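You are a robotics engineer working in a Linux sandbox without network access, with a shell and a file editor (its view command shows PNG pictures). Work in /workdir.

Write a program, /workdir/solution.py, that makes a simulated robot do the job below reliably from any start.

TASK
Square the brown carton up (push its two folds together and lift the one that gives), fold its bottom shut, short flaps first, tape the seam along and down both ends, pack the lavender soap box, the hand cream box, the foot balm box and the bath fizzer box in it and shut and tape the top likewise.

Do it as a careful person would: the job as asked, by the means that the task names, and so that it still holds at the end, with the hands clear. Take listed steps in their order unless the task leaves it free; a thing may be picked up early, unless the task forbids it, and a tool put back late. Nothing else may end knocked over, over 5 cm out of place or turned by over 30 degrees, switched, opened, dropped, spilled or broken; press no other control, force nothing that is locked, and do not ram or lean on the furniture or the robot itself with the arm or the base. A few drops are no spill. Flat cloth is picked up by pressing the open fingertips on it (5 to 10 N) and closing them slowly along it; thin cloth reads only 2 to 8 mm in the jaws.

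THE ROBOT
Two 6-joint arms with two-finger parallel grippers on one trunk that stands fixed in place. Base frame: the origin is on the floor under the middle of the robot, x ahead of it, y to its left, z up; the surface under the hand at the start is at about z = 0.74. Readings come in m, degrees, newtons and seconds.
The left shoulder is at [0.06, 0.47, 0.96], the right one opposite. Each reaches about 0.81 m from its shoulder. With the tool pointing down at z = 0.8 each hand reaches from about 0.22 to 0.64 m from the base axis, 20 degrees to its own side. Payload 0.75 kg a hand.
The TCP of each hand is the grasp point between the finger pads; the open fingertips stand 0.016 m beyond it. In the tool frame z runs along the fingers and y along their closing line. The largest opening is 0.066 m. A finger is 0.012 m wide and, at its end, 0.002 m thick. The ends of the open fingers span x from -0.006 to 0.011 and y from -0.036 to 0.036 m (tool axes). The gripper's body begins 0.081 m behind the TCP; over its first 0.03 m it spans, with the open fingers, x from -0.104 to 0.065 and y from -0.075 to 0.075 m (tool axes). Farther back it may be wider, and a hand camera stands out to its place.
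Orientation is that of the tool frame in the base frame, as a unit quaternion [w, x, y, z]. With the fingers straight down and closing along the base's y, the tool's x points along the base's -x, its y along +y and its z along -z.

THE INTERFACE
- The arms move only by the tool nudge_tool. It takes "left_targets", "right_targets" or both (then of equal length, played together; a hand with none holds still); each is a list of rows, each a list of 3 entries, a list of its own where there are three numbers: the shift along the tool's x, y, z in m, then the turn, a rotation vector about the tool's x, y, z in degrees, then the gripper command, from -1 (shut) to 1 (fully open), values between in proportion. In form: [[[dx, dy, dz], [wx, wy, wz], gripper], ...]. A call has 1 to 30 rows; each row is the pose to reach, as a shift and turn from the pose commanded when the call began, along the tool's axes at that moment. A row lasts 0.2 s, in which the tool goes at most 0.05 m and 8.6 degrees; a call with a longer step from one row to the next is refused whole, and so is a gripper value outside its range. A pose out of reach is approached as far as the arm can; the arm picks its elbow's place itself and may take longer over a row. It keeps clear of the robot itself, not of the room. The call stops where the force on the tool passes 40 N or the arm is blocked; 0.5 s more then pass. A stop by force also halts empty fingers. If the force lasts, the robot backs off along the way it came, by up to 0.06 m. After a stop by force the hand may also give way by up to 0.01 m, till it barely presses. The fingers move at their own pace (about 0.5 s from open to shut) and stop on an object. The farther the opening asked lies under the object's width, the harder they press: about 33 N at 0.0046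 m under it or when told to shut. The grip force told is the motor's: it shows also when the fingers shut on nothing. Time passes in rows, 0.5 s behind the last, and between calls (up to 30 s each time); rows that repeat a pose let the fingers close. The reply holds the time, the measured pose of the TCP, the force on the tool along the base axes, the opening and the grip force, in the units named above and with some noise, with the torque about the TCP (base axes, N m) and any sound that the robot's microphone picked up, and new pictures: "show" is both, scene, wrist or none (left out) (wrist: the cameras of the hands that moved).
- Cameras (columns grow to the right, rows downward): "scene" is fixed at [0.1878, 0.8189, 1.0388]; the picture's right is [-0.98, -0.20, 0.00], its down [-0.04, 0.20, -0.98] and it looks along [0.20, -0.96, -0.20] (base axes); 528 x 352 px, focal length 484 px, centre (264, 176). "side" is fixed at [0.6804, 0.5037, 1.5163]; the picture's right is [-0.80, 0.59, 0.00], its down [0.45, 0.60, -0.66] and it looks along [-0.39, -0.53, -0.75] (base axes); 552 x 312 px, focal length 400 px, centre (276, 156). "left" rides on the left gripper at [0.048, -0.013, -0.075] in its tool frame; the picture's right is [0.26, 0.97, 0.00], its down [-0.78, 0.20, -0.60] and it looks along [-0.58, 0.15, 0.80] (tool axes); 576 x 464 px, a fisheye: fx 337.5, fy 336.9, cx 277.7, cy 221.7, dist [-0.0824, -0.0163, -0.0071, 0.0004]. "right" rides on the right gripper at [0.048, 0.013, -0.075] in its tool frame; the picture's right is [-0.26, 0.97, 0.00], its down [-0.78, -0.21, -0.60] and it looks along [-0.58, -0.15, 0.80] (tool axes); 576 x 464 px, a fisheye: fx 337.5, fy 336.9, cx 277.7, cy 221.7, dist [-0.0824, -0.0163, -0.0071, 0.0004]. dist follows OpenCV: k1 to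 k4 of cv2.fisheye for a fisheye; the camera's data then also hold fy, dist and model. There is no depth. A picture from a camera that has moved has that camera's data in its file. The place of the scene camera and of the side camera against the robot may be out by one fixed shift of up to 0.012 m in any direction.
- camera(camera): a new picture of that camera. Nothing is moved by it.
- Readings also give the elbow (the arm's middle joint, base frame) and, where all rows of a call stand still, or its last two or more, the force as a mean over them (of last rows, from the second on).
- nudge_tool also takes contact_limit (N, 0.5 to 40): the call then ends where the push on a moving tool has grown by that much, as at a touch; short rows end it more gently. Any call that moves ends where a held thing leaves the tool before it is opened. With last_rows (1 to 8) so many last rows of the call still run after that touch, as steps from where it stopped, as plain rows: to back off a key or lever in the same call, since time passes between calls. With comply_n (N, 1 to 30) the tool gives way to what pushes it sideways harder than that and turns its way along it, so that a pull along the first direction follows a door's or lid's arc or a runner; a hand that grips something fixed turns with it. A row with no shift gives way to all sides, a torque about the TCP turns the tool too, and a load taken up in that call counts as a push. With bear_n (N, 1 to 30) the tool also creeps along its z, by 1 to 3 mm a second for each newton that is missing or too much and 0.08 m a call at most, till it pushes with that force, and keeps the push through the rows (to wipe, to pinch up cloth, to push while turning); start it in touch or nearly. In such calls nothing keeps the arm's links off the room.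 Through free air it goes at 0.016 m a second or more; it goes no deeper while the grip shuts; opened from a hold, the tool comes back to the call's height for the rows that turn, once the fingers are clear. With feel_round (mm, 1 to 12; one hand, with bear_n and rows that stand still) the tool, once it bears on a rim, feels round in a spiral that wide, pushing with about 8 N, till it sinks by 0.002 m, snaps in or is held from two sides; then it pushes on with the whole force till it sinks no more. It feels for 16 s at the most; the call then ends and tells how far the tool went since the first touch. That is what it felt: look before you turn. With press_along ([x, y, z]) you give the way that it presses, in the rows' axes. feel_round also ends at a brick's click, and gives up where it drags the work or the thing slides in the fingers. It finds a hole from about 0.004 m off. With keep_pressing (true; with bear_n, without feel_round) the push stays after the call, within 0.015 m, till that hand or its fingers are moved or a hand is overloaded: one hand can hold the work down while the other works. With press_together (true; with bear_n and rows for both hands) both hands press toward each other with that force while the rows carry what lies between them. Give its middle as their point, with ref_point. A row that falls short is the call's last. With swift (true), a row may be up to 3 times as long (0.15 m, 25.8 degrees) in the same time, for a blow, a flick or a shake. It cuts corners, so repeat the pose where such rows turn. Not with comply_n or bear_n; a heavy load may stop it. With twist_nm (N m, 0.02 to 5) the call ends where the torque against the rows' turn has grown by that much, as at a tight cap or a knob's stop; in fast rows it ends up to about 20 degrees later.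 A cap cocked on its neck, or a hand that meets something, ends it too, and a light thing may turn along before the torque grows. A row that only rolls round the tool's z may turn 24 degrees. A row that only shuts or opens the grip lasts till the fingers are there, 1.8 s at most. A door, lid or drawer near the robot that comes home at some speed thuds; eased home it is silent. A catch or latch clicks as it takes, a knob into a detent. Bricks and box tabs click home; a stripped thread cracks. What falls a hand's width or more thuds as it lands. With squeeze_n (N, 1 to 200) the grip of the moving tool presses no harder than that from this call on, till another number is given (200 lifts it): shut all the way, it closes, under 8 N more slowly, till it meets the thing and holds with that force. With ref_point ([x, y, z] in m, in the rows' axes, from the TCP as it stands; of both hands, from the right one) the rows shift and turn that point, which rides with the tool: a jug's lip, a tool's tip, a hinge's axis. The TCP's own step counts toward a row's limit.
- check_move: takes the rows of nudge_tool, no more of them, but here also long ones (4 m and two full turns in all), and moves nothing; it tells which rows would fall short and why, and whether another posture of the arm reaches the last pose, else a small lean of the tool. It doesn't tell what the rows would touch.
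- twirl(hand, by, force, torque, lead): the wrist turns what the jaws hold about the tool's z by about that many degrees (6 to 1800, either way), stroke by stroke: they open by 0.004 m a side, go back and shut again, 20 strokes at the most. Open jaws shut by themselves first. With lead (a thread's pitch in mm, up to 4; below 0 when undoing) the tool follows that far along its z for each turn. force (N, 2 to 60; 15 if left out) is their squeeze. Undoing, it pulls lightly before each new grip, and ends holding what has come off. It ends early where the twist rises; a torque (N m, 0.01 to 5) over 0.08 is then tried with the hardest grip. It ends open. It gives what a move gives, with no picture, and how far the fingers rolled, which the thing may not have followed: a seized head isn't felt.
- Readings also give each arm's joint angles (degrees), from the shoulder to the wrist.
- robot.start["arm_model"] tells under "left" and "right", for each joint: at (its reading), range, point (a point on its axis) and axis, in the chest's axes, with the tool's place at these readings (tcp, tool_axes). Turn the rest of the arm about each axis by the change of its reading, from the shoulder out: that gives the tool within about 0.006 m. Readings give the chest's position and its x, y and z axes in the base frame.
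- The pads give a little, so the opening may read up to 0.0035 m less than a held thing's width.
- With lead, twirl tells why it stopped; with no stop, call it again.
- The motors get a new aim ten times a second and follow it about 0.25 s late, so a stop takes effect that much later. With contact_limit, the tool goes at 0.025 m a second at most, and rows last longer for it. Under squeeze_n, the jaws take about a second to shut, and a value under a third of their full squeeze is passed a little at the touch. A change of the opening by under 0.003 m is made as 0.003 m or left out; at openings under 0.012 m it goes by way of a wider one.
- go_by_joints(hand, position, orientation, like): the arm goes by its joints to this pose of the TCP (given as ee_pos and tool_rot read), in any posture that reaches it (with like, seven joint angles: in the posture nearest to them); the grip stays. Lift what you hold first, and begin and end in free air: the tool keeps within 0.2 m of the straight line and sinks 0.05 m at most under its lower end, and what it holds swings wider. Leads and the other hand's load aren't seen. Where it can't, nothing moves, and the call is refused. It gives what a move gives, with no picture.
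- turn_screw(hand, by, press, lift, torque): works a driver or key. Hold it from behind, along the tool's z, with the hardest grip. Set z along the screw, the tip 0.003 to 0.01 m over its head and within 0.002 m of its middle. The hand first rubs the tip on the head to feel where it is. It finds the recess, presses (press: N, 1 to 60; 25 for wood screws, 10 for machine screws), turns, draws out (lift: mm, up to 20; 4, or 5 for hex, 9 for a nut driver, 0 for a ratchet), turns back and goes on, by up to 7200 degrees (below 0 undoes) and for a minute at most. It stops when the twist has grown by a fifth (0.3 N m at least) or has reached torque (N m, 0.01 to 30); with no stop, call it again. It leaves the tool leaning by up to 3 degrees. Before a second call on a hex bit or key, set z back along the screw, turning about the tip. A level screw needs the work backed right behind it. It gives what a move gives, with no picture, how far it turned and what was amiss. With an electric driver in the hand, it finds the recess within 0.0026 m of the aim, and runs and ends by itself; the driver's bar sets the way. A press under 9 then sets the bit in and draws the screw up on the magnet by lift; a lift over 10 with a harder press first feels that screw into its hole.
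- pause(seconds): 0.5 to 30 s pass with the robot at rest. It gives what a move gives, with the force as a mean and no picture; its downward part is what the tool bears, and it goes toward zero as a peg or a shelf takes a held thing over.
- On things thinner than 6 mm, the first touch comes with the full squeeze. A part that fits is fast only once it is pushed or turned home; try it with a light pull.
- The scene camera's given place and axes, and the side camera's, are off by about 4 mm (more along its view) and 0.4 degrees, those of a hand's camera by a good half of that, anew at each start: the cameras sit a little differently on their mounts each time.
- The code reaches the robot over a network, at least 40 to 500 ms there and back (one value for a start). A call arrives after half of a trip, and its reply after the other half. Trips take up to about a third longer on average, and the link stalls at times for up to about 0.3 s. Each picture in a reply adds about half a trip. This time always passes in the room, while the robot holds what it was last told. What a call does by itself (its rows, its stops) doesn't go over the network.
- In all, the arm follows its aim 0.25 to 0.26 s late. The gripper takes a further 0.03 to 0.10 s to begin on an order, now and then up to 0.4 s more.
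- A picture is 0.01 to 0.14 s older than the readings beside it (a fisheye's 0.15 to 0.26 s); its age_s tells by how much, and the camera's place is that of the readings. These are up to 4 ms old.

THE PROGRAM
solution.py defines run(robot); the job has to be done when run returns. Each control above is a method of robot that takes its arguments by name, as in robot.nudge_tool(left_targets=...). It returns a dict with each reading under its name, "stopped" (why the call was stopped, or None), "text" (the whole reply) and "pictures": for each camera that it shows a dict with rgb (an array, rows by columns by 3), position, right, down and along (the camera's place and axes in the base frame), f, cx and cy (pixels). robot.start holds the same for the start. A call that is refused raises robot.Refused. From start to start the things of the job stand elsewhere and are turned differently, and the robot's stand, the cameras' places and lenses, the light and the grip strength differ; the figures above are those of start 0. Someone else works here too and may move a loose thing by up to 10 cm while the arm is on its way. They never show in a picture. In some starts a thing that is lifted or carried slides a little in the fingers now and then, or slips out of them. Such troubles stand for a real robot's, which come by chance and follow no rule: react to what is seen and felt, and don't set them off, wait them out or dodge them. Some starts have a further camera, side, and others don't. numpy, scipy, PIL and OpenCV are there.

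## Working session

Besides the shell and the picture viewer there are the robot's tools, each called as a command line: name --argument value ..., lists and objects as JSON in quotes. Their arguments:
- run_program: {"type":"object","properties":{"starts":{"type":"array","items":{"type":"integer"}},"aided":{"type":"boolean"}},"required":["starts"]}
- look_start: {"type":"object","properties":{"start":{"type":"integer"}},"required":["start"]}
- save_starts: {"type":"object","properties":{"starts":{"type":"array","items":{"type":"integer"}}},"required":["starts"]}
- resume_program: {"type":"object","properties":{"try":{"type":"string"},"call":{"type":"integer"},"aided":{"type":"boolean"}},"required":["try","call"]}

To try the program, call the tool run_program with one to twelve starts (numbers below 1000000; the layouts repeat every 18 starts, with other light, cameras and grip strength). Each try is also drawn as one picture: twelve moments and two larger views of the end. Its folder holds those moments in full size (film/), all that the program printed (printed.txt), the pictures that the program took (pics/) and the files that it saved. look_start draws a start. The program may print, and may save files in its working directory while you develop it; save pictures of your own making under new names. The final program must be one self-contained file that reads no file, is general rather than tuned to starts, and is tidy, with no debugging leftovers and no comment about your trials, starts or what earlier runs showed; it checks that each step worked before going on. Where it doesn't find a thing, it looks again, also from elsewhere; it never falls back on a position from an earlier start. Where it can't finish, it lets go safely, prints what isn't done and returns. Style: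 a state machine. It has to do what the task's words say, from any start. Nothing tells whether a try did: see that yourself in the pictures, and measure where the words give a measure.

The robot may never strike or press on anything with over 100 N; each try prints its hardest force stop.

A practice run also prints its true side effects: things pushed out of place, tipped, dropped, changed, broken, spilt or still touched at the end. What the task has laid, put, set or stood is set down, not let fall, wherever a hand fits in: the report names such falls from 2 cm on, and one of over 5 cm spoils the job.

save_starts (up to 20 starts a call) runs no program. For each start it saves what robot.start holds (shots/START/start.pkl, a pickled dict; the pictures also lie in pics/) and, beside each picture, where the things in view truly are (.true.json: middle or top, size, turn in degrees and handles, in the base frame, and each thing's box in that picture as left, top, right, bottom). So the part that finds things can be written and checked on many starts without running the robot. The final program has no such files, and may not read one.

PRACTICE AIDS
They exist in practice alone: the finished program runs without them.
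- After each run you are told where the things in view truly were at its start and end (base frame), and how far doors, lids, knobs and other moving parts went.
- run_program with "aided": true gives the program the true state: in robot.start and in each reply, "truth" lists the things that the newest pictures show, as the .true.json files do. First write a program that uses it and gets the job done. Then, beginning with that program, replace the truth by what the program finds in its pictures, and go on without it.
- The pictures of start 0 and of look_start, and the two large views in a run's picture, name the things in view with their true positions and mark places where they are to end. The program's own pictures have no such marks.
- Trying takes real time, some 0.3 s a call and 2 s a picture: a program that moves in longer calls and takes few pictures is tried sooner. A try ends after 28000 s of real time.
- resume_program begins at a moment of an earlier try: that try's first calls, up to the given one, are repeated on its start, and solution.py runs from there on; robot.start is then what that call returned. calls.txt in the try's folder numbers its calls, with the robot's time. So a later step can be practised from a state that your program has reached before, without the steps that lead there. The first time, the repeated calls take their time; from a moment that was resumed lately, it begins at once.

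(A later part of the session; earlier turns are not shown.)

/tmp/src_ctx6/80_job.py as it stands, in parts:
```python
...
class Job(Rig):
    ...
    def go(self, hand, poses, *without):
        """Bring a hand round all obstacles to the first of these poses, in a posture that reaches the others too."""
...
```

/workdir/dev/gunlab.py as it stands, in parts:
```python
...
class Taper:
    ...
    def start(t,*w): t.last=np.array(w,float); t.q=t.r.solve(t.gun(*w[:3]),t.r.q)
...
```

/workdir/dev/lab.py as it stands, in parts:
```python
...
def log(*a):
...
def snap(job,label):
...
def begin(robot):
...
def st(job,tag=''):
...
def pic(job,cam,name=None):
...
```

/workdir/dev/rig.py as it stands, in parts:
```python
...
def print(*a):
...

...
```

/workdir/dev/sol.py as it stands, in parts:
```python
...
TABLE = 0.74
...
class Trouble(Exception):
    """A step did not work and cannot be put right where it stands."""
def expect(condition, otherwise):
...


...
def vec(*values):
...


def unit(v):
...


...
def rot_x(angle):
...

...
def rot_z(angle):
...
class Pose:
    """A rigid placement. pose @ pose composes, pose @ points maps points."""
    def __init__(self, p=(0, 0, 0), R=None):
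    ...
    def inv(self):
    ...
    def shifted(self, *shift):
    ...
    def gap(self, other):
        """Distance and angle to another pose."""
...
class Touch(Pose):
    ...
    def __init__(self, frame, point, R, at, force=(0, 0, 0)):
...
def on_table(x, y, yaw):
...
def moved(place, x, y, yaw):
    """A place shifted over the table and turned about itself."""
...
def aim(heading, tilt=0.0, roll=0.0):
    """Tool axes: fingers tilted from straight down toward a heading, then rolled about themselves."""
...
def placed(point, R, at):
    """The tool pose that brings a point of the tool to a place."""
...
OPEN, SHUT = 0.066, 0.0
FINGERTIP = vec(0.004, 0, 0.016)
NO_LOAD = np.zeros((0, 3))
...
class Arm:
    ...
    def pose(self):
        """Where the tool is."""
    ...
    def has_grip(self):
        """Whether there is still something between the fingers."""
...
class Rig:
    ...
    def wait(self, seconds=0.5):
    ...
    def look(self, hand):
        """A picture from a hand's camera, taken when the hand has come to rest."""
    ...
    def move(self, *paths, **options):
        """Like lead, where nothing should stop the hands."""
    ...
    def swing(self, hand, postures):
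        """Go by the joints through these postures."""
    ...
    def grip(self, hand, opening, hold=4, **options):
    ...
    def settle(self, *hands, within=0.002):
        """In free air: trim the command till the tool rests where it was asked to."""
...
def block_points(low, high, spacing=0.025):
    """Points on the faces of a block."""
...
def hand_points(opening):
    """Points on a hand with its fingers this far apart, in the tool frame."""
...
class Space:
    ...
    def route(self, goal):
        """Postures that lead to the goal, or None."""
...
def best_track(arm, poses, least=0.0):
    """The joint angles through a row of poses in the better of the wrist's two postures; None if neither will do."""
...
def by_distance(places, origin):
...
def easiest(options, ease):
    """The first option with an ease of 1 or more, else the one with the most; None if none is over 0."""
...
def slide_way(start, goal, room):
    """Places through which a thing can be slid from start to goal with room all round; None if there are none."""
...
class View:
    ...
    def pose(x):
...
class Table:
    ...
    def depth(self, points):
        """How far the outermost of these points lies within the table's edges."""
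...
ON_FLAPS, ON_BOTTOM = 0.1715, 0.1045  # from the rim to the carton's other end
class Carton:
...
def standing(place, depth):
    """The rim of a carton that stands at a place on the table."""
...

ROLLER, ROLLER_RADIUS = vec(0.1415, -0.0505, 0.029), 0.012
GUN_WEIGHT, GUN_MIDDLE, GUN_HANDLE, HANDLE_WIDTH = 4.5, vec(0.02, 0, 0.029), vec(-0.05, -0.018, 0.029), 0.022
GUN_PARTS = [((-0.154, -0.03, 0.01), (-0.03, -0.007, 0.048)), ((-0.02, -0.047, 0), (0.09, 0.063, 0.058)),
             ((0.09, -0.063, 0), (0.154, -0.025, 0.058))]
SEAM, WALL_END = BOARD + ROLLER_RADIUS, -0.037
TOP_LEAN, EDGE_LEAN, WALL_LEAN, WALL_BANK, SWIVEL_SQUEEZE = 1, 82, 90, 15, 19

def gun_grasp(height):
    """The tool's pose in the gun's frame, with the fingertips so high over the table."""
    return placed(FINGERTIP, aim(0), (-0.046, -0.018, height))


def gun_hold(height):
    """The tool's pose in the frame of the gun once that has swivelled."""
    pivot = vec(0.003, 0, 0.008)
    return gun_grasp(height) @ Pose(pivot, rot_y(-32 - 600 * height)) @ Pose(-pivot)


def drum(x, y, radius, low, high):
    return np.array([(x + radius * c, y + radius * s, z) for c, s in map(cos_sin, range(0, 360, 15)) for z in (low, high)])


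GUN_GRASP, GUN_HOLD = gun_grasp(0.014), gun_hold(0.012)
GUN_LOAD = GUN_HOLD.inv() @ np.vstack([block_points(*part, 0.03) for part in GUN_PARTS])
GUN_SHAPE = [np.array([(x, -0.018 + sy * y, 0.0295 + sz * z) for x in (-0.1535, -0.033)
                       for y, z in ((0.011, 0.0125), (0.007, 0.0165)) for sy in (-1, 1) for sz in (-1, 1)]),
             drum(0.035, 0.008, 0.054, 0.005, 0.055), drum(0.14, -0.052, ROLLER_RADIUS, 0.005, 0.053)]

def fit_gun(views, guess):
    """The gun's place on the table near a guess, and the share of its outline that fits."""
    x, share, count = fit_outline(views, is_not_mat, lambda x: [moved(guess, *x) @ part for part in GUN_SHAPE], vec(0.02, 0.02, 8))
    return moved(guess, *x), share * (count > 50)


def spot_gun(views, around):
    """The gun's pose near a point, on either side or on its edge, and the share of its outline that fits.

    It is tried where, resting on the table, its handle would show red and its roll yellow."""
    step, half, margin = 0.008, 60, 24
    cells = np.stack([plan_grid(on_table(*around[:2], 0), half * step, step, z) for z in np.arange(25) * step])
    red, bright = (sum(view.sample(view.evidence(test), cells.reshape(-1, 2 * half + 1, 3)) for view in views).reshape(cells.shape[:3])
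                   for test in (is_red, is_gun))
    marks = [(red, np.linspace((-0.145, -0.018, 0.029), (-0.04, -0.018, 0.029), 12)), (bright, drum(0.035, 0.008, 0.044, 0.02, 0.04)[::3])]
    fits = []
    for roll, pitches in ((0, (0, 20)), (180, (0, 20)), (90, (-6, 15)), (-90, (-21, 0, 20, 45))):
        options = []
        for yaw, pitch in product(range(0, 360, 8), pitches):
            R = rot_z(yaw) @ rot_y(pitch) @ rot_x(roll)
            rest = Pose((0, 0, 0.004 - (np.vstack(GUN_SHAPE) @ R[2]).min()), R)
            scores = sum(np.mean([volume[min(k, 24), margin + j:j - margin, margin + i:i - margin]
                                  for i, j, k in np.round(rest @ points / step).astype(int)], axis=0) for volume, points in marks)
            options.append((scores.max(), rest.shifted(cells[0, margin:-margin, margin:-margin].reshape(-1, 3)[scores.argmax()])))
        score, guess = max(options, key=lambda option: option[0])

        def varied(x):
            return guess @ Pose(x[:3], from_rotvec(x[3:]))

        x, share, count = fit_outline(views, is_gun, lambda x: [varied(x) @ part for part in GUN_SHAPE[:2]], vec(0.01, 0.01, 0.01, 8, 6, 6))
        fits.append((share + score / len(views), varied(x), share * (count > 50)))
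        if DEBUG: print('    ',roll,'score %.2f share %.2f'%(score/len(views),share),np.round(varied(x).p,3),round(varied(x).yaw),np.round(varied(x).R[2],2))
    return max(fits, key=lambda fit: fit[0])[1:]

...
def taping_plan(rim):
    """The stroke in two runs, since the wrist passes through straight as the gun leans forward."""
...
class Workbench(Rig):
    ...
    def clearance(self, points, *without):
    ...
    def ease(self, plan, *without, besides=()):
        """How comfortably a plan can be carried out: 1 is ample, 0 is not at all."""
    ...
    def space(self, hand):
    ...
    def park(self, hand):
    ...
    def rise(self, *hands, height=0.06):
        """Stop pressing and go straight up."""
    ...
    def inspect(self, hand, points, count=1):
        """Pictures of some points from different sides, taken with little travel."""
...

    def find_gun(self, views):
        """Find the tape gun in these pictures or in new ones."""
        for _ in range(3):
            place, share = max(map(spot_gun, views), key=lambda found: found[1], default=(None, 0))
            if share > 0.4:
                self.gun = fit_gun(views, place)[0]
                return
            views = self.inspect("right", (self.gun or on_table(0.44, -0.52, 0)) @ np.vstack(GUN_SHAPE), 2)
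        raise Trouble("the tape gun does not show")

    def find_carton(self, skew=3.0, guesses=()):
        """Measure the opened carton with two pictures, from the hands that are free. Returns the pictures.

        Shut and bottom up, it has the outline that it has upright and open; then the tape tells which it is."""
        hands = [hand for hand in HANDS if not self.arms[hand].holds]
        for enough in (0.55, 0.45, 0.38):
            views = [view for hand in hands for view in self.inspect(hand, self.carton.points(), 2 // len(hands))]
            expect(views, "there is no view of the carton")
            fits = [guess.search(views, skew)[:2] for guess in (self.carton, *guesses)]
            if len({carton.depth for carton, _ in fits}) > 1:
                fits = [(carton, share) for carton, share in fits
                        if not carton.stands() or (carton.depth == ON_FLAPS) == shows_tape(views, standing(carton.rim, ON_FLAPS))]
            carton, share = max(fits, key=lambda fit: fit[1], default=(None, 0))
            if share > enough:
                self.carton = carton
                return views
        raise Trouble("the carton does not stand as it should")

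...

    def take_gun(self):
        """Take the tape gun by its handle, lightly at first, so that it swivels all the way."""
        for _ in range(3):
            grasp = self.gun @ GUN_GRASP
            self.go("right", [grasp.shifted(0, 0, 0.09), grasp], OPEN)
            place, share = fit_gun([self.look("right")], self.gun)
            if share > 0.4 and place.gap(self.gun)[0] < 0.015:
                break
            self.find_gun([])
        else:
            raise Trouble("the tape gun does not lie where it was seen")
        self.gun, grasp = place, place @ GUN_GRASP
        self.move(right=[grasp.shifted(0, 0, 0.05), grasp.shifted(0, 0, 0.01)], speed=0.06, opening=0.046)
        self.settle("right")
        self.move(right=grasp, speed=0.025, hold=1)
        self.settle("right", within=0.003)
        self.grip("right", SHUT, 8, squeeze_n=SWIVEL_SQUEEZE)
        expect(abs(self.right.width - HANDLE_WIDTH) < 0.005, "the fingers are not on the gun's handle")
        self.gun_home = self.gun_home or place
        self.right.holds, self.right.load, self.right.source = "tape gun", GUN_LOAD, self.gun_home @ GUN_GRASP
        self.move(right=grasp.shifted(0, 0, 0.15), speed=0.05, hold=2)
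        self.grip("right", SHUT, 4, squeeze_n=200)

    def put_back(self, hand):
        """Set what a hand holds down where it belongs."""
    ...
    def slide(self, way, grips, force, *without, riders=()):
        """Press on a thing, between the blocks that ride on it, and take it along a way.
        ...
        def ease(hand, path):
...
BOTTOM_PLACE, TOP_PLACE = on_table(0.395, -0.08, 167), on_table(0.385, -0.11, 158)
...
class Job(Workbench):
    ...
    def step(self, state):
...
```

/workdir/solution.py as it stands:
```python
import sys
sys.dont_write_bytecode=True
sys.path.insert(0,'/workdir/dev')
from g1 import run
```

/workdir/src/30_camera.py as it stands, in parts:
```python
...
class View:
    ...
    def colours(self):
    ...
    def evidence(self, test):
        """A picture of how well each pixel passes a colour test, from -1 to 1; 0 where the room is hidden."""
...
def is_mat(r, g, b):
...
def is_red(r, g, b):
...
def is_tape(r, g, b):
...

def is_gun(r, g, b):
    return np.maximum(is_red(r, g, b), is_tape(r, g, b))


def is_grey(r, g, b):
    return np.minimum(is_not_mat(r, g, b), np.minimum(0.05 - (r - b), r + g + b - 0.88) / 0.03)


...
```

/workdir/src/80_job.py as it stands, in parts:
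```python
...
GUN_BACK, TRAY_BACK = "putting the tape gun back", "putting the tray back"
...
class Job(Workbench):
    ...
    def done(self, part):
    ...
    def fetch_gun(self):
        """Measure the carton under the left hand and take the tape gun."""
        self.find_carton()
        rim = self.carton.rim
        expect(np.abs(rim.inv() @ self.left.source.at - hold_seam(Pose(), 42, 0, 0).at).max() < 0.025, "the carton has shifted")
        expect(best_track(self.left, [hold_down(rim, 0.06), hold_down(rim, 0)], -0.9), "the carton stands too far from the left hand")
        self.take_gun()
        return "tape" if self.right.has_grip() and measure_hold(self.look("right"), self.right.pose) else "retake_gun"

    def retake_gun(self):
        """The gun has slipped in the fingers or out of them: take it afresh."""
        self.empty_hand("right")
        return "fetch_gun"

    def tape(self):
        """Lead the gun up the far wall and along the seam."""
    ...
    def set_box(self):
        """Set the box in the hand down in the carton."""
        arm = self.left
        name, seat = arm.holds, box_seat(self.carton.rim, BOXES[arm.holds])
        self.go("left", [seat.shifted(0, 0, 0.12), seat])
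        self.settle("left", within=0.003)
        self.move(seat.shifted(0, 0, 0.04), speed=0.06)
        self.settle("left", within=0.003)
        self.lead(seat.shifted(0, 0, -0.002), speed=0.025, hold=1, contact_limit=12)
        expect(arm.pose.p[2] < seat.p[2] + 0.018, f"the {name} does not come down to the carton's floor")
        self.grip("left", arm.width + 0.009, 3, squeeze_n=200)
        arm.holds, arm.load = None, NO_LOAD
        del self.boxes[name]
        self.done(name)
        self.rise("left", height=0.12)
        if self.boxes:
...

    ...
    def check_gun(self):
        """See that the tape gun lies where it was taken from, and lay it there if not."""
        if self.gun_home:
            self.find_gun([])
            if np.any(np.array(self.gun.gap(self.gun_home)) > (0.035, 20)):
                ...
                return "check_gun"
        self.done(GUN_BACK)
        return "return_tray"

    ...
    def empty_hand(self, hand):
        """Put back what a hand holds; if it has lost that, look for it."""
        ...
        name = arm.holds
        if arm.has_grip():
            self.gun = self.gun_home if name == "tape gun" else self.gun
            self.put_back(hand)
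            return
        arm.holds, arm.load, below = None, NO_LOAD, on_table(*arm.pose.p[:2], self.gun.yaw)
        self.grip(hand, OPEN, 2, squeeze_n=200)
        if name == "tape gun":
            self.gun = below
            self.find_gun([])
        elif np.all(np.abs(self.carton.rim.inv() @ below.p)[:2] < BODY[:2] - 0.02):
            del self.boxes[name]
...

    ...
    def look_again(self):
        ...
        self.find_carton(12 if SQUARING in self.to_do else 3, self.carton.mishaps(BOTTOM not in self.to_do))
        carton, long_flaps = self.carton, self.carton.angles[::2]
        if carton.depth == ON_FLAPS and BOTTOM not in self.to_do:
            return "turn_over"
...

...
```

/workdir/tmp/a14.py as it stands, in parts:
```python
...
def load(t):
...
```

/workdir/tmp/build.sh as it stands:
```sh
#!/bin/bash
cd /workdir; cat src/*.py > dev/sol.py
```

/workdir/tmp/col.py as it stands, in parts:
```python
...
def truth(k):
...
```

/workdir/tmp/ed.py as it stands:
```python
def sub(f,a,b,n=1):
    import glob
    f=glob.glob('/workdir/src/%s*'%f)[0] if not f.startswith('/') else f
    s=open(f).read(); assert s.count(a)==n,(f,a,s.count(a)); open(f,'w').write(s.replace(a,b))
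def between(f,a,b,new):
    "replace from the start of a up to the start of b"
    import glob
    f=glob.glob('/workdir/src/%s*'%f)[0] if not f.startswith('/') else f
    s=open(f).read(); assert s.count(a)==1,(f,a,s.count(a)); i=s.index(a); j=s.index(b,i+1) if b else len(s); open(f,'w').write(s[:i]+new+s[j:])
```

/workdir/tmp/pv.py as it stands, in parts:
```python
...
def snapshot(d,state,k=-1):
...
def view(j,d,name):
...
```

```bash
cd /workdir; cat > tmp/a42.py <<'E'
import sys; sys.path.insert(0,'/workdir/tmp')
from pv import *
ims=[]
def ev(v):
    r=v.evidence(is_red); t=v.evidence(is_tape); c=v.evidence(is_card)
    return (np.clip(np.stack([r,t,c*.6],-1),0,1)*255).astype(np.uint8)
for d,s,N in (('099_start35','check_gun',['847','850','856']),('099_start33','look_again',['993','996','1002'])):
    j=snapshot(d,s,0)
    for n in N:
        v=view(j,d,n+'_right'); ims.append(cv2.resize(np.vstack([np.clip(v.colours(),0,255).astype(np.uint8),ev(v)]),None,fx=.5,fy=.5))
Image.fromarray(np.hstack(ims)).save('/tmp/m.png')
E
python3 tmp/a42.py
```

```text
(no output)
```

View /tmp/m.png

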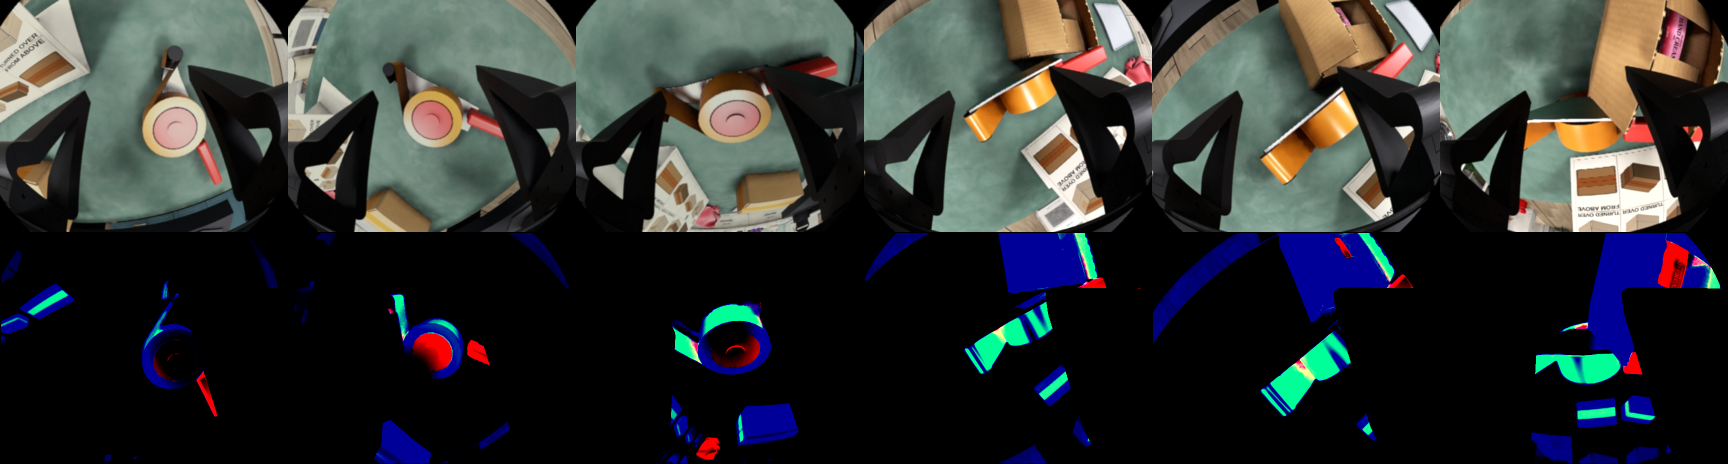

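```bash
cd /workdir; cat > tmp/e41.py <<'E'
from ed import *
between('30','def is_gun(','def is_grey(','''def is_handle(r, g, b):
    """1 for red, -1 for the table top, and in between for what may stand before the handle."""
    return 0.7 * np.clip(is_red(r, g, b), -1, 1) - 0.3 * np.clip(is_mat(r, g, b), -1, 1)


def is_gun(r, g, b):
    """1 for red and for tape, -1 for the table top, 0 for all else."""
    return (np.clip(np.maximum(is_red(r, g, b), is_tape(r, g, b)), -1, 1) - np.clip(is_mat(r, g, b), -1, 1)) / 2


''')
sub('65','for test in (is_red, is_gun))','for test in (is_handle, is_gun))')
sub('65',''', (bright, drum(0.035, 0.008, 0.044, 0.02, 0.04)[::3])]''',''',
             (bright, np.vstack([drum(0.035, 0.008, 0.046, 0.015, 0.045)[::3], drum(0.132, -0.048, 0.004, 0.015, 0.045)[::13]]))]''')
sub('65','for part in GUN_SHAPE[:2]]','for part in GUN_SHAPE]')
E
cd tmp && python3 e41.py; cd ..; bash tmp/build.sh; python3 tmp/a41.py | cut -c1-100
```

```text
[ 0.435 -0.522  0.74 ] 11.455973470193372
     0 score 1.18 share 0.80 [ 0.429 -0.524  0.74 ] 12 [-0.  0.  1.]
     180 score 0.87 share 0.60 [ 0.43  -0.527  0.8  ] 41 [ 0.   -0.03 -1.  ]
     90 score 0.66 share 0.26 [ 0.412 -0.495  0.781] 37 [-0.16  0.98 -0.11]
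     -90 score 0.85 share 0.36 [ 0.441 -0.541  0.774] 24 [ 0.26 -0.94  0.21]
['837', '840'] [ 0.429 -0.524  0.74 ] 12 0.80 0.7988708019256592
     0 score 0.80 share 0.77 [ 0.429 -0.523  0.739] 12 [ 0.01 -0.01  1.  ]
     180 score 0.47 share 0.32 [ 0.368 -0.582  0.832] -131 [-0.22 -0.18 -0.96]
     90 score 0.63 share 0.27 [ 0.39  -0.53   0.781] 11 [ 0.11  0.98 -0.13]
     -90 score 0.75 share 0.22 [ 0.449 -0.564  0.791] 18 [ 0.32 -0.95 -0.07]
['844', '847'] [ 0.429 -0.523  0.739] 12 0.77 0.7288243770599365
     0 score 0.56 share 0.69 [ 0.428 -0.523  0.739] 12 [-0.01  0.01  1.  ]
     180 score 0.38 share 0.16 [ 0.359 -0.561  0.795] -130 [ 0.01 -0.73 -0.69]
     90 score 0.46 share 0.24 [ 0.433 -0.51   0.785] 12 [0.12 0.99 0.07]
     -90 score 0.48 share 0.15 [ 0.387 -0.533  0.839] -147 [ 0.48 -0.83 -0.3 ]
['850', '853', '856'] [ 0.428 -0.523  0.739] 12 0.69 0.9895730018615723
     0 score 0.74 share 0.58 [ 0.533 -0.006  0.754] -14 [-0.07 -0.38  0.92]
     180 score 0.77 share 0.23 [ 0.449 -0.006  0.824] -144 [ 0.16 -0.11 -0.98]
     90 score 0.92 share 0.23 [ 0.465 -0.026  0.784] -134 [ 0.13  0.96 -0.25]
     -90 score 1.07 share 0.29 [ 0.458 -0.038  0.792] 80 [-0.72 -0.69  0.1 ]
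['990', '993'] [ 0.43  -0.03   0.795] 80 0.29 [ 0.424 -0.082  0.875]
     0 score 0.63 share 0.16 [ 0.489 -0.157  0.75 ] -50 [0.05 0.22 0.97]
     180 score 0.69 share 0.21 [ 0.445 -0.054  0.806] -133 [-0.14  0.17 -0.98]
     90 score 0.69 share 0.15 [ 0.457 -0.046  0.794] -127 [ 0.17  0.97 -0.17]
     -90 score 0.80 share 0.15 [ 0.434 -0.104  0.844] 58 [-0.78 -0.63  0.05]
['996', '999'] [ 0.411 -0.087  0.846] 58 0.15 [ 0.388 -0.126  0.929]
     0 score 0.72 share 0.33 [ 0.694 -0.209  0.735] -139 [ 0.14 -0.05  0.99]
     180 score 0.71 share 0.23 [ 0.65  -0.157  0.823] 13 [-0.29 -0.16 -0.94]
     90 score 0.82 share 0.16 [ 0.47  -0.119  0.808] -50 [0.38 0.92 0.01]
     -90 score 0.89 share 0.38 [ 0.62  -0.216  0.804] 168 [ 0.4  -0.9   0.14]
['1002', '1005'] [ 0.615 -0.245  0.808] 168 0.38 [ 0.706 -0.261  0.787]
     0 score 0.59 share 0.24 [ 0.477 -0.063  0.761] -44 [0.49 0.53 0.69]
     180 score 0.61 share 0.14 [ 0.442 -0.04   0.851] -140 [ 0.21 -0.19 -0.96]
     90 score 0.67 share 0.16 [ 0.463 -0.024  0.778] -132 [ 0.13  0.99 -0.11]
     -90 score 0.84 share 0.12 [ 0.422 -0.099  0.834] 74 [-0.69 -0.71 -0.11]
['990', '996', '1002'] [ 0.393 -0.094  0.831] 74 0.12 [ 0.375 -0.145  0.908]
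```

```bash
cd /workdir; grep -n "def dragging" -A8 src/61_touches.py; grep -n "def hold_seam" -A22 src/61_touches.py; grep -n "def fold(" -A12 src/61_touches.py; cat tmp/use.sh tmp/build.sh
```

```text
24:def dragging(way, point, R):
25-    """A shut hand comes down on a point of a thing and takes it along a way."""
26-    spots = [place @ point for place in way]
27-    return ([Touch(Pose(), FINGERTIP, R, spots[0] + (0, 0, height)) for height in (0.065, 0.008, 0)]
28-            + [Touch(Pose(), FINGERTIP, R, b, 4 * unit(b - a + 1e-9)) for a, b in zip(spots, spots[1:])])
29-
30-
31-# Squaring, in the flat carton's frame. `near` is where the left hand has found the near fold.
32-
121:def hold_seam(rim, twist, tip, force):
122-    """The open left hand turns about one fingertip till the other stands on the second long flap."""
123-    R, finger = rot_z(twist) @ rot_y(-tip) @ aim(90, 42), vec(0, 0.034, 0)
124-    point = FRONT_CORNER + finger * (tip > 0)
125-    return Touch(rim, point, R, vec(0.028, -0.027, BOARD) + R @ (point - FRONT_CORNER - finger), (0, 0, -force))
126-
127-
128-def hold_down(rim, height, force=0):
129-    """The left hand on the carton's edge, beside the way of the tape gun."""
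130-    return Touch(rim, FRONT_CORNER, aim(90, 48), (0, -0.06, BOARD + height), (0, 0, -force))
131-
132-
133-def folding_plan(rim, first):
134-    left, right = both(fold, rim, (first, 0.1, 0.015), (first, 0.055, 0.015), (max(first, 0), 0.055), (90, 0.043))
135-    held = hold_seam(rim, 42, 0, 0)
136-    left += [hold_seam(rim, 21, 0, 0), held, held.shifted(0, 0, 0.07), held.toward(hold_down(rim, 0.06), 0.5), hold_down(rim, 0)]
137-    return plan_for((OPEN, SHUT), (left, right))
138-
139-
140-def spread(rim, hand, angle, radius=0.05, off=0.0, force=0):
141-    """The fingertips push a long flap outward from its inner side."""
142-    side, (c, s) = SIDE[hand], cos_sin(angle)
143-    normal = vec(0, side * c, -s)
111:def fold(rim, hand, angle, radius, off=0.0, force=0):
112-    """The fingertips push a long flap over from its outer side."""
113-    side, (c, s) = SIDE[hand], cos_sin(angle)
114-    R, normal = aim(90 if side < 0 else -55, np.interp(angle, (-80, -20), (60, 42))), vec(0, side * c, s)
115-    if side > 0:
116-        radius = min(radius, np.interp(angle, (45, 90), (0.1, 0.035)))
117-    at = vec(0.062 if side < 0 else 0.035, side * (WIDTH / 2 - radius * s), radius * c) + (BOARD + off) * normal
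118-    return Touch(rim, foremost(R, -normal), R, at, -force * normal)
119-
120-
121-def hold_seam(rim, twist, tip, force):
122-    """The open left hand turns about one fingertip till the other stands on the second long flap."""
123-    R, finger = rot_z(twist) @ rot_y(-tip) @ aim(90, 42), vec(0, 0.034, 0)
#!/bin/bash
printf "import sys\nsys.dont_write_bytecode=True\nsys.path.insert(0,'/workdir/dev')\nfrom $1 import run\n" > /workdir/solution.py
#!/bin/bash
cd /workdir; cat src/*.py > dev/sol.py
```

```bash
cd /workdir; cat > tmp/e42.py <<'E'
from ed import *
sub('30','''    return (np.clip(np.maximum(is_red(r, g, b), is_tape(r, g, b)), -1, 1) - np.clip(is_mat(r, g, b), -1, 1)) / 2''',
'''    return (np.clip(np.maximum(is_red(r, g, b), is_tape(r, g, b) - 0.8), -1, 1) - np.clip(is_mat(r, g, b), -1, 1)) / 2''')
between('65','def gun_grasp(height):','def gun_hold(','''def gun_grasp(height):
    """The tool's pose in the gun's frame, with the fingertips so high over the table."""
    return placed(FINGERTIP, aim(0), (-0.046, -0.018, height))


def as_upright(gun):
    """The place of a gun that lies roll upward and has its handle where this one has."""
    return on_table(*(gun @ GUN_HANDLE)[:2], gun.yaw) @ Pose(-GUN_HANDLE * (1, 1, 0))


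def righting(gun, turn):
    """By the end of its handle, the gun is stood on its roller, lifted, turned about and laid down on its other side."""
    frame = as_upright(gun) @ Pose((-0.008, -0.018, 0))
    arc = ((-0.13, 0.1, 0), (-0.13, 0.014, 0), (-0.1, 0.16, 15), (-0.01, 0.28, 30), (0, 0.34, 35))
    return ([frame @ placed(FINGERTIP, aim(0), (x, 0, z)) for x, z, _ in arc]
            + [frame @ placed(FINGERTIP, aim(heading), (0, 0, 0.34)) for heading in np.linspace(0, turn, 4)[1:]]
            + [frame @ Pose(R=rot_z(turn - 180)) @ placed(FINGERTIP, aim(0, tilt, 180), (x, 0, z)) for x, z, tilt in arc[::-1]])


''')
sub('65','''GUN_LOAD = GUN_HOLD.inv() @ np.vstack([block_points(*part, 0.03) for part in GUN_PARTS])
''','''GUN_POINTS = np.vstack([block_points(*part, 0.03) for part in GUN_PARTS])
GUN_LOAD = GUN_HOLD.inv() @ GUN_POINTS
''')
sub('65','''ROLLER, ROLLER_RADIUS = vec(0.1415, -0.0505, 0.029), 0.012''','''ROLL, ROLLER, ROLLER_RADIUS = vec(0.035, 0.008, 0.029), vec(0.1415, -0.0505, 0.029), 0.012''')
between('70','    def find_gun(self, views):','    def find_carton(','''    def find_gun(self, views):
        """Find the tape gun, however it lies, in these pictures or with more."""
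        place = around = self.gun or on_table(0.44, -0.52, 0)
        for _ in range(4):
            views = views or self.inspect("right", place @ np.vstack([GUN_SHAPE[0], GUN_SHAPE[1][::6]]), 3)
            place, share = spot_gun(views, around.p)
            if share > 0.45:
                flat = abs(place.R[2, 2]) > 0.97 and (place @ ROLL)[2] < TABLE + 0.04
                self.gun = fit_gun(views, laid_flat(place))[0] if flat else place
                return
            views = views[-3:] + self.inspect("right", place @ np.vstack([GUN_SHAPE[0], GUN_SHAPE[1][::6]]), 3)
        raise Trouble("the tape gun does not show")

''')
sub('65','''def as_upright(gun):''','''def laid_flat(gun):
    """The nearest pose in which the gun lies on one of its sides."""
    return placed(ROLL, rot_z(gun.yaw) @ rot_x(180 * (gun.R[2, 2] < 0)), (*(gun @ ROLL)[:2], TABLE + ROLL[2]))


def as_upright(gun):''')
between('70','    def take_gun(self):','        self.move(right=[grasp.shifted(0, 0, 0.05)','''    def take_gun(self):
        """Take the tape gun by its handle, lightly at first, so that it swivels all the way."""
        for _ in range(3):
            expect(self.gun_at_hand(), "the tape gun cannot be taken as it lies")
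            grasp = as_upright(self.gun) @ GUN_GRASP
            self.go("right", [grasp.shifted(0, 0, 0.09), grasp], OPEN)
            place, share = fit_gun([self.look("right")], self.gun)
            if share > 0.4 and place.gap(self.gun)[0] < 0.015:
                break
            self.find_gun([])
        else:
            raise Trouble("the tape gun does not lie where it was seen")
        self.gun, grasp = place, as_upright(place) @ GUN_GRASP
''')
sub('70','''        self.right.holds, self.right.load, self.right.source = "tape gun", GUN_LOAD, self.gun_home @ GUN_GRASP
''','''        self.right.holds, self.right.source = "tape gun", self.gun_home @ GUN_GRASP
        self.right.load = GUN_LOAD * (1, np.sign(place.R[2, 2]), 1)
''')
sub('70','''    def take_gun(self):''','''    def gun_at_hand(self):
        """Whether the tape gun lies flat, with room for the hand over its handle."""
        grasp = as_upright(self.gun) @ GUN_GRASP
        path = [grasp.shifted(0, 0, 0.15), grasp]
        return (abs(self.gun.R[2, 2]) > 0.999 and best_track(self.right, path, -0.5)
                and self.clearance(np.vstack([pose @ hand_points(OPEN) for pose in path]), "tape gun") > 0.003)

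    def gun_is_home(self):
        return np.all(np.array(self.gun.gap(self.gun_home or self.gun)) < (0.035, 20))

    def take_gun(self):''')
sub('70','''        arm.holds, arm.load = None, NO_LOAD
        self.rise(hand, height=0.1)
''','''        if arm.holds == "tape gun":
            self.gun = self.gun_home @ as_upright(self.gun).inv() @ self.gun
        arm.holds, arm.load = None, NO_LOAD
        self.rise(hand, height=0.1)

    def draw_gun(self):
        """With a fingertip on its roll, draw the tape gun toward its place; there, if it is on its edge, tip it onto its plate."""
        gun = self.gun
        top = gun @ ROLL + (0, 0, np.interp(abs(gun.R[2, 2]), (0, 0.5, 1), (0.054, 0.06, 0.028)))
        shift = (self.gun_home @ ROLL - top) * (1, 1, 0)
        shift = unit(shift) * 0.12 if np.linalg.norm(shift) > 0.12 else -0.08 * gun.R[:, 2] * (1, 1, 0)
        way = slide_way(Pose(top), Pose(top + shift), lambda place: self.clearance(gun @ GUN_POINTS + place.p - top, "tape gun"))
        grips = product([(0, 0, 0)], [aim(*angles) for angles in product((0, 45, -45, 90), (10, 25, 40), (180, 90, -90))])
        expect(way and self.slide([Pose(top)] + way, {"right": grips}, 11, "tape gun"), "the tape gun is out of reach")
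        self.gun = gun.shifted(shift)

    def right_gun(self):
        """Turn the tape gun, which lies roll downward, onto its other side."""
        path = easiest((righting(self.gun, turn) for turn in (180, -180, 150, -150)),
                       lambda path: self.ease([("right", hand_points(HANDLE_WIDTH), path)], "tape gun"))
        expect(path, "there is no room to turn the tape gun over")
        self.go("right", path, OPEN)
        self.move(right=path[1].shifted(0, 0, 0.03), speed=0.06)
        self.settle("right")
        self.move(right=path[1], speed=0.025, hold=1)
        self.grip("right", SHUT, 8, squeeze_n=SWIVEL_SQUEEZE)
        self.move(right=path[2:-1], speed=0.08, turn=30, hold=1)
        self.grip("right", OPEN, 3, squeeze_n=200)
        self.rise("right", height=0.1)
        self.gun = as_upright(self.gun)

    def restore_gun(self):
        """See that the tape gun lies in its place. If it has fallen, bring it there and lay it roll upward."""
        for _ in range(8):
            self.find_gun([])
            if self.gun_is_home():
                return
            if not self.gun_at_hand():
                self.draw_gun()
            elif self.gun.R[2, 2] < 0 and np.all(np.array(as_upright(self.gun).gap(self.gun_home)) < (0.05, 25)):
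                self.right_gun()
            else:
                self.take_gun()
                self.empty_hand("right")
        raise Trouble("the tape gun is not back in its place")
''')
between('80','''        if self.gun_home:
            self.find_gun([])''','''        self.done(GUN_BACK)''','''        self.restore_gun()
''')
between('80','''        if arm.has_grip():
            self.gun = self.gun_home''','''        elif np.all(np.abs(self.carton.rim.inv() @ below.p)''','''        if arm.has_grip():
            self.put_back(hand)
            return
        arm.holds, arm.load, below = None, NO_LOAD, on_table(*arm.pose.p[:2], self.gun.yaw)
        self.grip(hand, OPEN, 2, squeeze_n=200)
        if name == "tape gun":
            self.gun = below
''')
sub('80','''        carton, long_flaps = self.carton, self.carton.angles[::2]
''','''        if not self.gun_is_home():
            self.restore_gun()
        carton, long_flaps = self.carton, self.carton.angles[::2]
''')
sub('80','''        self.take_gun()
        return "tape" if self.right.has_grip() and''','''        self.take_gun()
        return "tape" if self.right.has_grip() and self.gun.R[2, 2] > 0 and''')
sub('80','''        self.empty_hand("right")
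        return "fetch_gun"
''','''        self.empty_hand("right")
        self.restore_gun()
        return "fetch_gun"
''')
E
cd tmp && python3 e42.py; cd ..; bash tmp/build.sh; grep -n "def empty_hand" -A22 src/80_job.py
```

```text
455:    def empty_hand(self, hand):
456-        """Put back what a hand holds; if it has lost that, look for it."""
457-        arm = self.arms[hand]
458-        name = arm.holds
459-        if arm.has_grip():
460-            self.put_back(hand)
461-            return
462-        arm.holds, arm.load, below = None, NO_LOAD, on_table(*arm.pose.p[:2], self.gun.yaw)
463-        self.grip(hand, OPEN, 2, squeeze_n=200)
464-        if name == "tape gun":
465-            self.gun = below
466-        elif np.all(np.abs(self.carton.rim.inv() @ below.p)[:2] < BODY[:2] - 0.02):
467-            del self.boxes[name]
468-            self.done(name)
469-        else:
470-            self.find_boxes(self.inspect(hand, below @ TRAY_SHAPE, 3), [name])
471-
472-    def draw_back(self):
473-        """Let go of the carton, get the hands into free air and empty them."""
474-        with suppress(Trouble):
475-            self.end_stroke()
476-        for hand, arm in self.arms.items():
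477-            if arm.holds == "flaps":
```

```bash
cd /workdir; cat > tmp/a43.py <<'E'
import sys; sys.path.insert(0,'/workdir/tmp')
from pv import *
import glob
for d in sorted(os.listdir('/workdir/runs')):
    if d[:3] not in ('079','083','098','099'): continue
    try:
        m=re.findall(r'SNAP clear_tray call (\d+) t ([\d.]+)',open('/workdir/runs/%s/log.txt'%d).read())[0]
        f=sorted(glob.glob('/workdir/snaps/%s_*'%m[1]),key=os.path.getmtime)
    except Exception as e: continue
    for f1 in f[::-1][:1]:
        j,label,n,tr=pickle.load(open(f1,'rb'))
        V=[v for v in j.views if v.hand=='right']; t0=time.time(); p,s=spot_gun(V,vec(.44,-.52,0)); g=fit_gun(V,laid_flat(p))[0]
        print(d[4:],'%.2f'%s,np.round(p.R[2,2],3),'z %.0f'%(1e3*((p@ROLL)[2]-TABLE)),np.round(g.p[:2],2),round(g.yaw),'gap %.0f %.1f'%(1e3*g.gap(j.gun)[0],g.gap(j.gun)[1]),'%.1fs'%(time.time()-t0),
           'right',[round(j.ease([("right", hand_points(HANDLE_WIDTH), righting(g,t))], "tape gun"),1) for t in (180,-180,150,-150)])
E
python3 tmp/a43.py; python3 tmp/a41.py | grep "^\[" | cut -c1-100
```

```text
start1 0.78 1.0 z 28 [ 0.47 -0.44] 0 gap 0 0.0 4.2s right [0.0, 0.0, 1.0, 1.0]
start10 0.78 1.0 z 28 [ 0.44 -0.47] -8 gap 0 0.0 3.7s right [0.0, 0.0, np.float64(0.1), 1.0]
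start11 0.86 1.0 z 28 [ 0.45 -0.51] -7 gap 0 0.0 3.6s right [0.0, 0.0, 1.0, 1.0]
start2 0.79 1.0 z 31 [ 0.38 -0.6 ] 15 gap 0 0.0 3.8s right [0.0, np.float64(1.0), 0.0, 1.0]
start3 0.86 1.0 z 29 [ 0.45 -0.5 ] 6 gap 0 0.0 3.6s right [0.0, np.float64(0.5), np.float64(0.8), 1.0]
start4 0.83 1.0 z 28 [ 0.57 -0.45] -16 gap 0 0.0 3.8s right [0.0, 0.0, 0.0, 0.0]
start6 0.85 1.0 z 28 [ 0.52 -0.47] -4 gap 0 0.0 4.4s right [0.0, 0.0, 1.0, 1.0]
start7 0.85 1.0 z 30 [ 0.6  -0.51] -19 gap 0 0.0 3.7s right [0.0, 0.0, 0.0, 0.0]
start8 0.85 1.0 z 30 [ 0.55 -0.58] 13 gap 0 0.0 4.6s right [0.0, 0.0, 0.0, 0.0]
start9 0.83 1.0 z 30 [ 0.47 -0.53] 8 gap 0 0.0 4.9s right [0.0, np.float64(0.9), np.float64(0.4), 1.0]
start12 0.79 1.0 z 30 [ 0.46 -0.58] -2 gap 0 0.0 3.4s right [0.0, np.float64(0.6), np.float64(0.7), 1.0]
start13 0.82 1.0 z 28 [ 0.52 -0.52] 4 gap 0 0.0 3.8s right [0.0, np.float64(0.3), 1.0, 1.0]
start14 0.82 0.998 z 26 [ 0.35 -0.65] -6 gap 0 0.0 3.7s right [0.0, 0.0, 0.0, 0.0]
start15 0.86 1.0 z 29 [ 0.44 -0.44] -5 gap 0 0.0 3.9s right [0.0, 0.0, 1.0, 1.0]
start16 0.87 0.999 z 27 [ 0.57 -0.59] -1 gap 0 0.0 3.6s right [0.0, 0.0, 0.0, 0.0]
start17 0.82 1.0 z 28 [ 0.44 -0.52] 12 gap 0 0.0 4.0s right [0.0, np.float64(1.0), 0.0, 1.0]
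start18 0.81 1.0 z 28 [ 0.42 -0.54] -12 gap 0 0.0 3.8s right [0.0, 0.0, 1.0, 1.0]
start22 0.84 1.0 z 27 [ 0.57 -0.45] -16 gap 0 0.0 3.9s right [0.0, 0.0, 0.0, 0.0]
start23 0.76 1.0 z 30 [ 0.49 -0.55] 20 gap 0 0.0 4.0s right [0.0, np.float64(1.0), 0.0, 1.0]
start24 0.85 1.0 z 27 [ 0.52 -0.47] -4 gap 0 0.0 3.9s right [0.0, 0.0, 1.0, 1.0]
start25 0.86 1.0 z 29 [ 0.55 -0.58] 13 gap 0 0.0 3.9s right [0.0, 0.0, 0.0, 0.0]
start27 0.83 1.0 z 28 [ 0.44 -0.47] -9 gap 0 0.0 3.6s right [0.0, 0.0, np.float64(0.1), 1.0]
start21 0.83 1.0 z 29 [ 0.45 -0.5 ] 6 gap 0 0.0 3.6s right [0.0, np.float64(0.6), np.float64(0.8), 1.0]
start26 0.86 1.0 z 29 [ 0.55 -0.58] 13 gap 0 0.0 4.0s right [0.0, 0.0, 0.0, 0.0]
start28 0.83 1.0 z 28 [ 0.44 -0.47] -9 gap 0 0.0 3.7s right [0.0, 0.0, np.float64(0.1), 1.0]
start29 0.83 1.0 z 29 [ 0.45 -0.51] -7 gap 0 0.0 3.7s right [0.0, 0.0, 1.0, 1.0]
start31 0.84 1.0 z 28 [ 0.52 -0.51] 4 gap 0 0.0 4.1s right [0.0, np.float64(0.3), 1.0, 1.0]
start34 0.86 1.0 z 30 [ 0.58 -0.59] -1 gap 0 0.0 3.6s right [0.0, 0.0, 0.0, 0.0]
start28 0.84 1.0 z 28 [ 0.44 -0.47] -9 gap 0 0.0 3.7s right [0.0, 0.0, np.float64(0.1), 1.0]
start32 0.82 0.997 z 25 [ 0.35 -0.65] -5 gap 0 0.0 3.7s right [0.0, 0.0, 0.0, 0.0]
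start33 0.85 1.0 z 30 [ 0.44 -0.44] -5 gap 0 0.0 4.4s right [0.0, 0.0, 1.0, 1.0]
start35 0.80 1.0 z 27 [ 0.44 -0.52] 12 gap 0 0.0 4.1s right [0.0, np.float64(1.0), 0.0, 1.0]
start38 0.76 1.0 z 32 [ 0.38 -0.6 ] 16 gap 0 0.0 4.3s right [0.0, np.float64(1.0), 0.0, 1.0]
start41 0.72 1.0 z 29 [ 0.49 -0.55] 20 gap 0 0.0 4.0s right [0.0, np.float64(1.0), 0.0, 1.0]
[ 0.435 -0.522  0.74 ] 11.455973470193372
['837', '840'] [ 0.428 -0.524  0.739] 12 0.76 0.7532050609588623
['844', '847'] [ 0.429 -0.523  0.739] 12 0.76 0.736788272857666
['850', '853', '856'] [ 0.436 -0.523  0.732] 14 0.34 1.0274724960327148
['990', '993'] [0.539 0.01  0.776] -17 0.65 [0.446 0.021 0.786]
['996', '999'] [ 0.418 -0.105  0.864] 56 0.22 [ 0.393 -0.14   0.949]
['1002', '1005'] [ 0.601 -0.237  0.818] 167 0.27 [ 0.692 -0.257  0.799]
['990', '996', '1002'] [ 0.387 -0.089  0.828] 78 0.15 [ 0.378 -0.144  0.905]
```

```bash
cd /workdir; cat > tmp/e43.py <<'E'
from ed import *
between('70','    def right_gun(self):','        self.go("right", path, OPEN)\n        self.move(right=path[1].shifted','''    def righting_way(self, gun):
        """The hand's path for turning over a gun that lies there; None if there is no room for it."""
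        upright = as_upright(gun)
        if self.table.depth([upright.p]) > 0.06 and self.clearance(upright @ block_points(*RIGHTING_ROOM), "tape gun") > 0:
            return easiest((righting(gun, turn) for turn in (180, -180, 150, -150)),
                           lambda path: self.ease([("right", hand_points(HANDLE_WIDTH), path)], "tape gun"))
        return None

    def right_gun(self):
        """Turn the tape gun, which lies roll downward, onto its other side, or else take it to where that can be done."""
        path = self.righting_way(self.gun)
        if not path:
            places = [moved(GUN_PLACE, x, y, 0) for x in np.arange(-0.08, 0.09, 0.02) for y in np.arange(-0.12, 0.13, 0.03)]
            place = next((place for place in by_distance(places, GUN_PLACE) if self.righting_way(place)), None)
            expect(place, "there is no room to turn the tape gun over")
            self.take_gun()
            self.right.source = place @ GUN_GRASP
            self.empty_hand("right")
            return
''')
sub('70','''            elif self.gun.R[2, 2] < 0 and np.all(np.array(as_upright(self.gun).gap(self.gun_home)) < (0.05, 25)):''','''            elif self.gun.R[2, 2] < 0:''')
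sub('70','''self.gun = self.gun_home @ as_upright(self.gun).inv() @ self.gun''','''self.gun = arm.source @ GUN_GRASP.inv() @ as_upright(self.gun).inv() @ self.gun''')
sub('70','''self.gun or on_table(0.44, -0.52, 0)''','''self.gun or GUN_PLACE''')
sub('65','''SEAM, WALL_END =''','''GUN_PLACE, RIGHTING_ROOM = on_table(0.45, -0.53, 0), ((-0.16, -0.11, 0.03), (0.17, 0.07, 0.3))
SEAM, WALL_END =''')
E
cd tmp && python3 e43.py; cd ..; bash tmp/build.sh; cat > tmp/a44.py <<'E'
import sys; sys.path.insert(0,'/workdir/tmp')
from pv import *
import glob
for d in sorted(os.listdir('/workdir/runs')):
    if d[:3] not in ('079','083'): continue
    try:
        m=re.findall(r'SNAP align_flat call (\d+) t ([\d.]+)',open('/workdir/runs/%s/log.txt'%d).read())[0]
        f=sorted(glob.glob('/workdir/snaps/%s_*'%m[1]),key=os.path.getmtime)[-1]
    except Exception as e: continue
    j,label,n,tr=pickle.load(open(f,'rb')); j.carton=Carton(standing(BOTTOM_PLACE,ON_FLAPS),ON_FLAPS,(45,90,45,90))
    places = [moved(GUN_PLACE, x, y, 0) for x in np.arange(-0.08, 0.09, 0.02) for y in np.arange(-0.12, 0.13, 0.03)]
    place = next((place for place in by_distance(places, GUN_PLACE) if j.righting_way(place)), None)
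    print(d[9:],place and place.p[:2],bool(j.gun_at_hand()),end='; ')
E
python3 tmp/a44.py
cat > dev/g2.py <<'E'
"""deliberate gun drops early in the job"""
from lab import *
import g1, cfg, traceback
def gun_log(J,tag):
    for c in ('scene','side'):
        if c in J.cams: pic(J,c,c)
    t=J.robot.truth['tape gun']; log('   GUN#%d'%J.robot.n,tag,'' if 'tape gun' in J.robot.fresh else 'STALE',t['centre'],'yaw',t['yaw'],'tilt',t.get('tilt'),'h',t['handles'][0])
def install(J):
    import sol
    sg=sol.spot_gun
    def spot(views,around):
        p,s=sg(views,around); t=J.robot.truth['tape gun']; n=J.robot.n
        pickle.dump((views,around,t,J.carton),open('gun_%03d.pkl'%n,'wb'))
        log('   spot#%d'%n,len(views),'views share %.2f'%s,'up',np.round(p.R[2],2),'yaw %.0f'%p.yaw,'err c',np.round(1e3*(p@vec(0,0,.029)-t['centre'])),'h',np.round(1e3*(p@vec(-.093,-.018,.029)-t['handles'][0])),'| true',t['centre'],t['yaw'],t.get('tilt'))
        return p,s
    sol.spot_gun=spot
    for name in ('draw_gun','right_gun','take_gun','put_back'):
        def mk(name,f):
            def g(s,*a):
                log('   ->',name,J.robot.n); r=f(s,*a); st(J,name); return r
            return g
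        setattr(Workbench,name,mk(name,getattr(Workbench,name)))
def drop(J,rim,share):
    arm=J.right; goal=best_track(arm,taping_plan(rim)[0][2],-.5)[0]; way=[arm.q]+J.space('right').route(goal)
    fine=np.vstack([np.linspace(a,b,2+int(np.abs(b-a).max()/4))[1:] for a,b in zip(way,way[1:])]); k=max(1,int(share*len(fine)))
    J.swing('right',list(fine[:k:2])); log('   DROP at',np.round(arm.pose.p,3),'share',share,'gun axes z',np.round((arm.pose@GUN_HOLD.inv()).R[2],2))
    J.grip('right',OPEN,4); J.wait(1.5); gun_log(J,'dropped')
def run(robot):
    J,label=begin(robot); g1.J=J; J.robot.verbose=True; J.cams=getattr(J,'cams',None) or list(robot.start['pictures'])
    def init(s,*a):
        Exception.__init__(s,*a); log('   TROUBLE',*a,[f.name for f in traceback.extract_stack() if 'sol.py' in f.filename][-5:]); st(J)
    Trouble.__init__=init
    if not label:
        state='survey'
        while state!='clear_tray': state=J.step(state)
        J.park('left'); snap(J,'drops')
    install(J); rng=np.random.default_rng(int(J.gun.p[0]*1e4)+getattr(cfg,'SEED',0))
    for k in range(getattr(cfg,'DROPS',3)):
        try:
            J.take_gun(); drop(J,standing(moved(BOTTOM_PLACE,0,-.1,0),ON_FLAPS),round(rng.uniform(.4,1),2))
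            J.empty_hand('right'); J.restore_gun(); gun_log(J,'restored')
        except Exception:
            log(traceback.format_exc()[-500:]); break
E
bash tmp/use.sh g2
```

```text
1 [ 0.45 -0.53] True; 10 [ 0.45 -0.53] True; 11 [ 0.45 -0.53] True; 2 [ 0.43 -0.53] True; 3 [ 0.45 -0.53] True; 4 [ 0.45 -0.53] True; 6 [ 0.45 -0.53] True; 7 [ 0.45 -0.53] True; 8 [ 0.45 -0.53] True; 9 [ 0.45 -0.53] True; 12 [ 0.45 -0.53] True; 13 [ 0.45 -0.53] True; 14 [ 0.39 -0.53] True; 15 [ 0.45 -0.53] True; 16 [ 0.45 -0.53] True; 17 [ 0.45 -0.53] True; 18 [ 0.45 -0.53] True; 22 [ 0.45 -0.53] True; 23 [ 0.45 -0.53] True; 24 [ 0.45 -0.53] True; 25 [ 0.45 -0.53] True; 27 [ 0.45 -0.53] True; 
```

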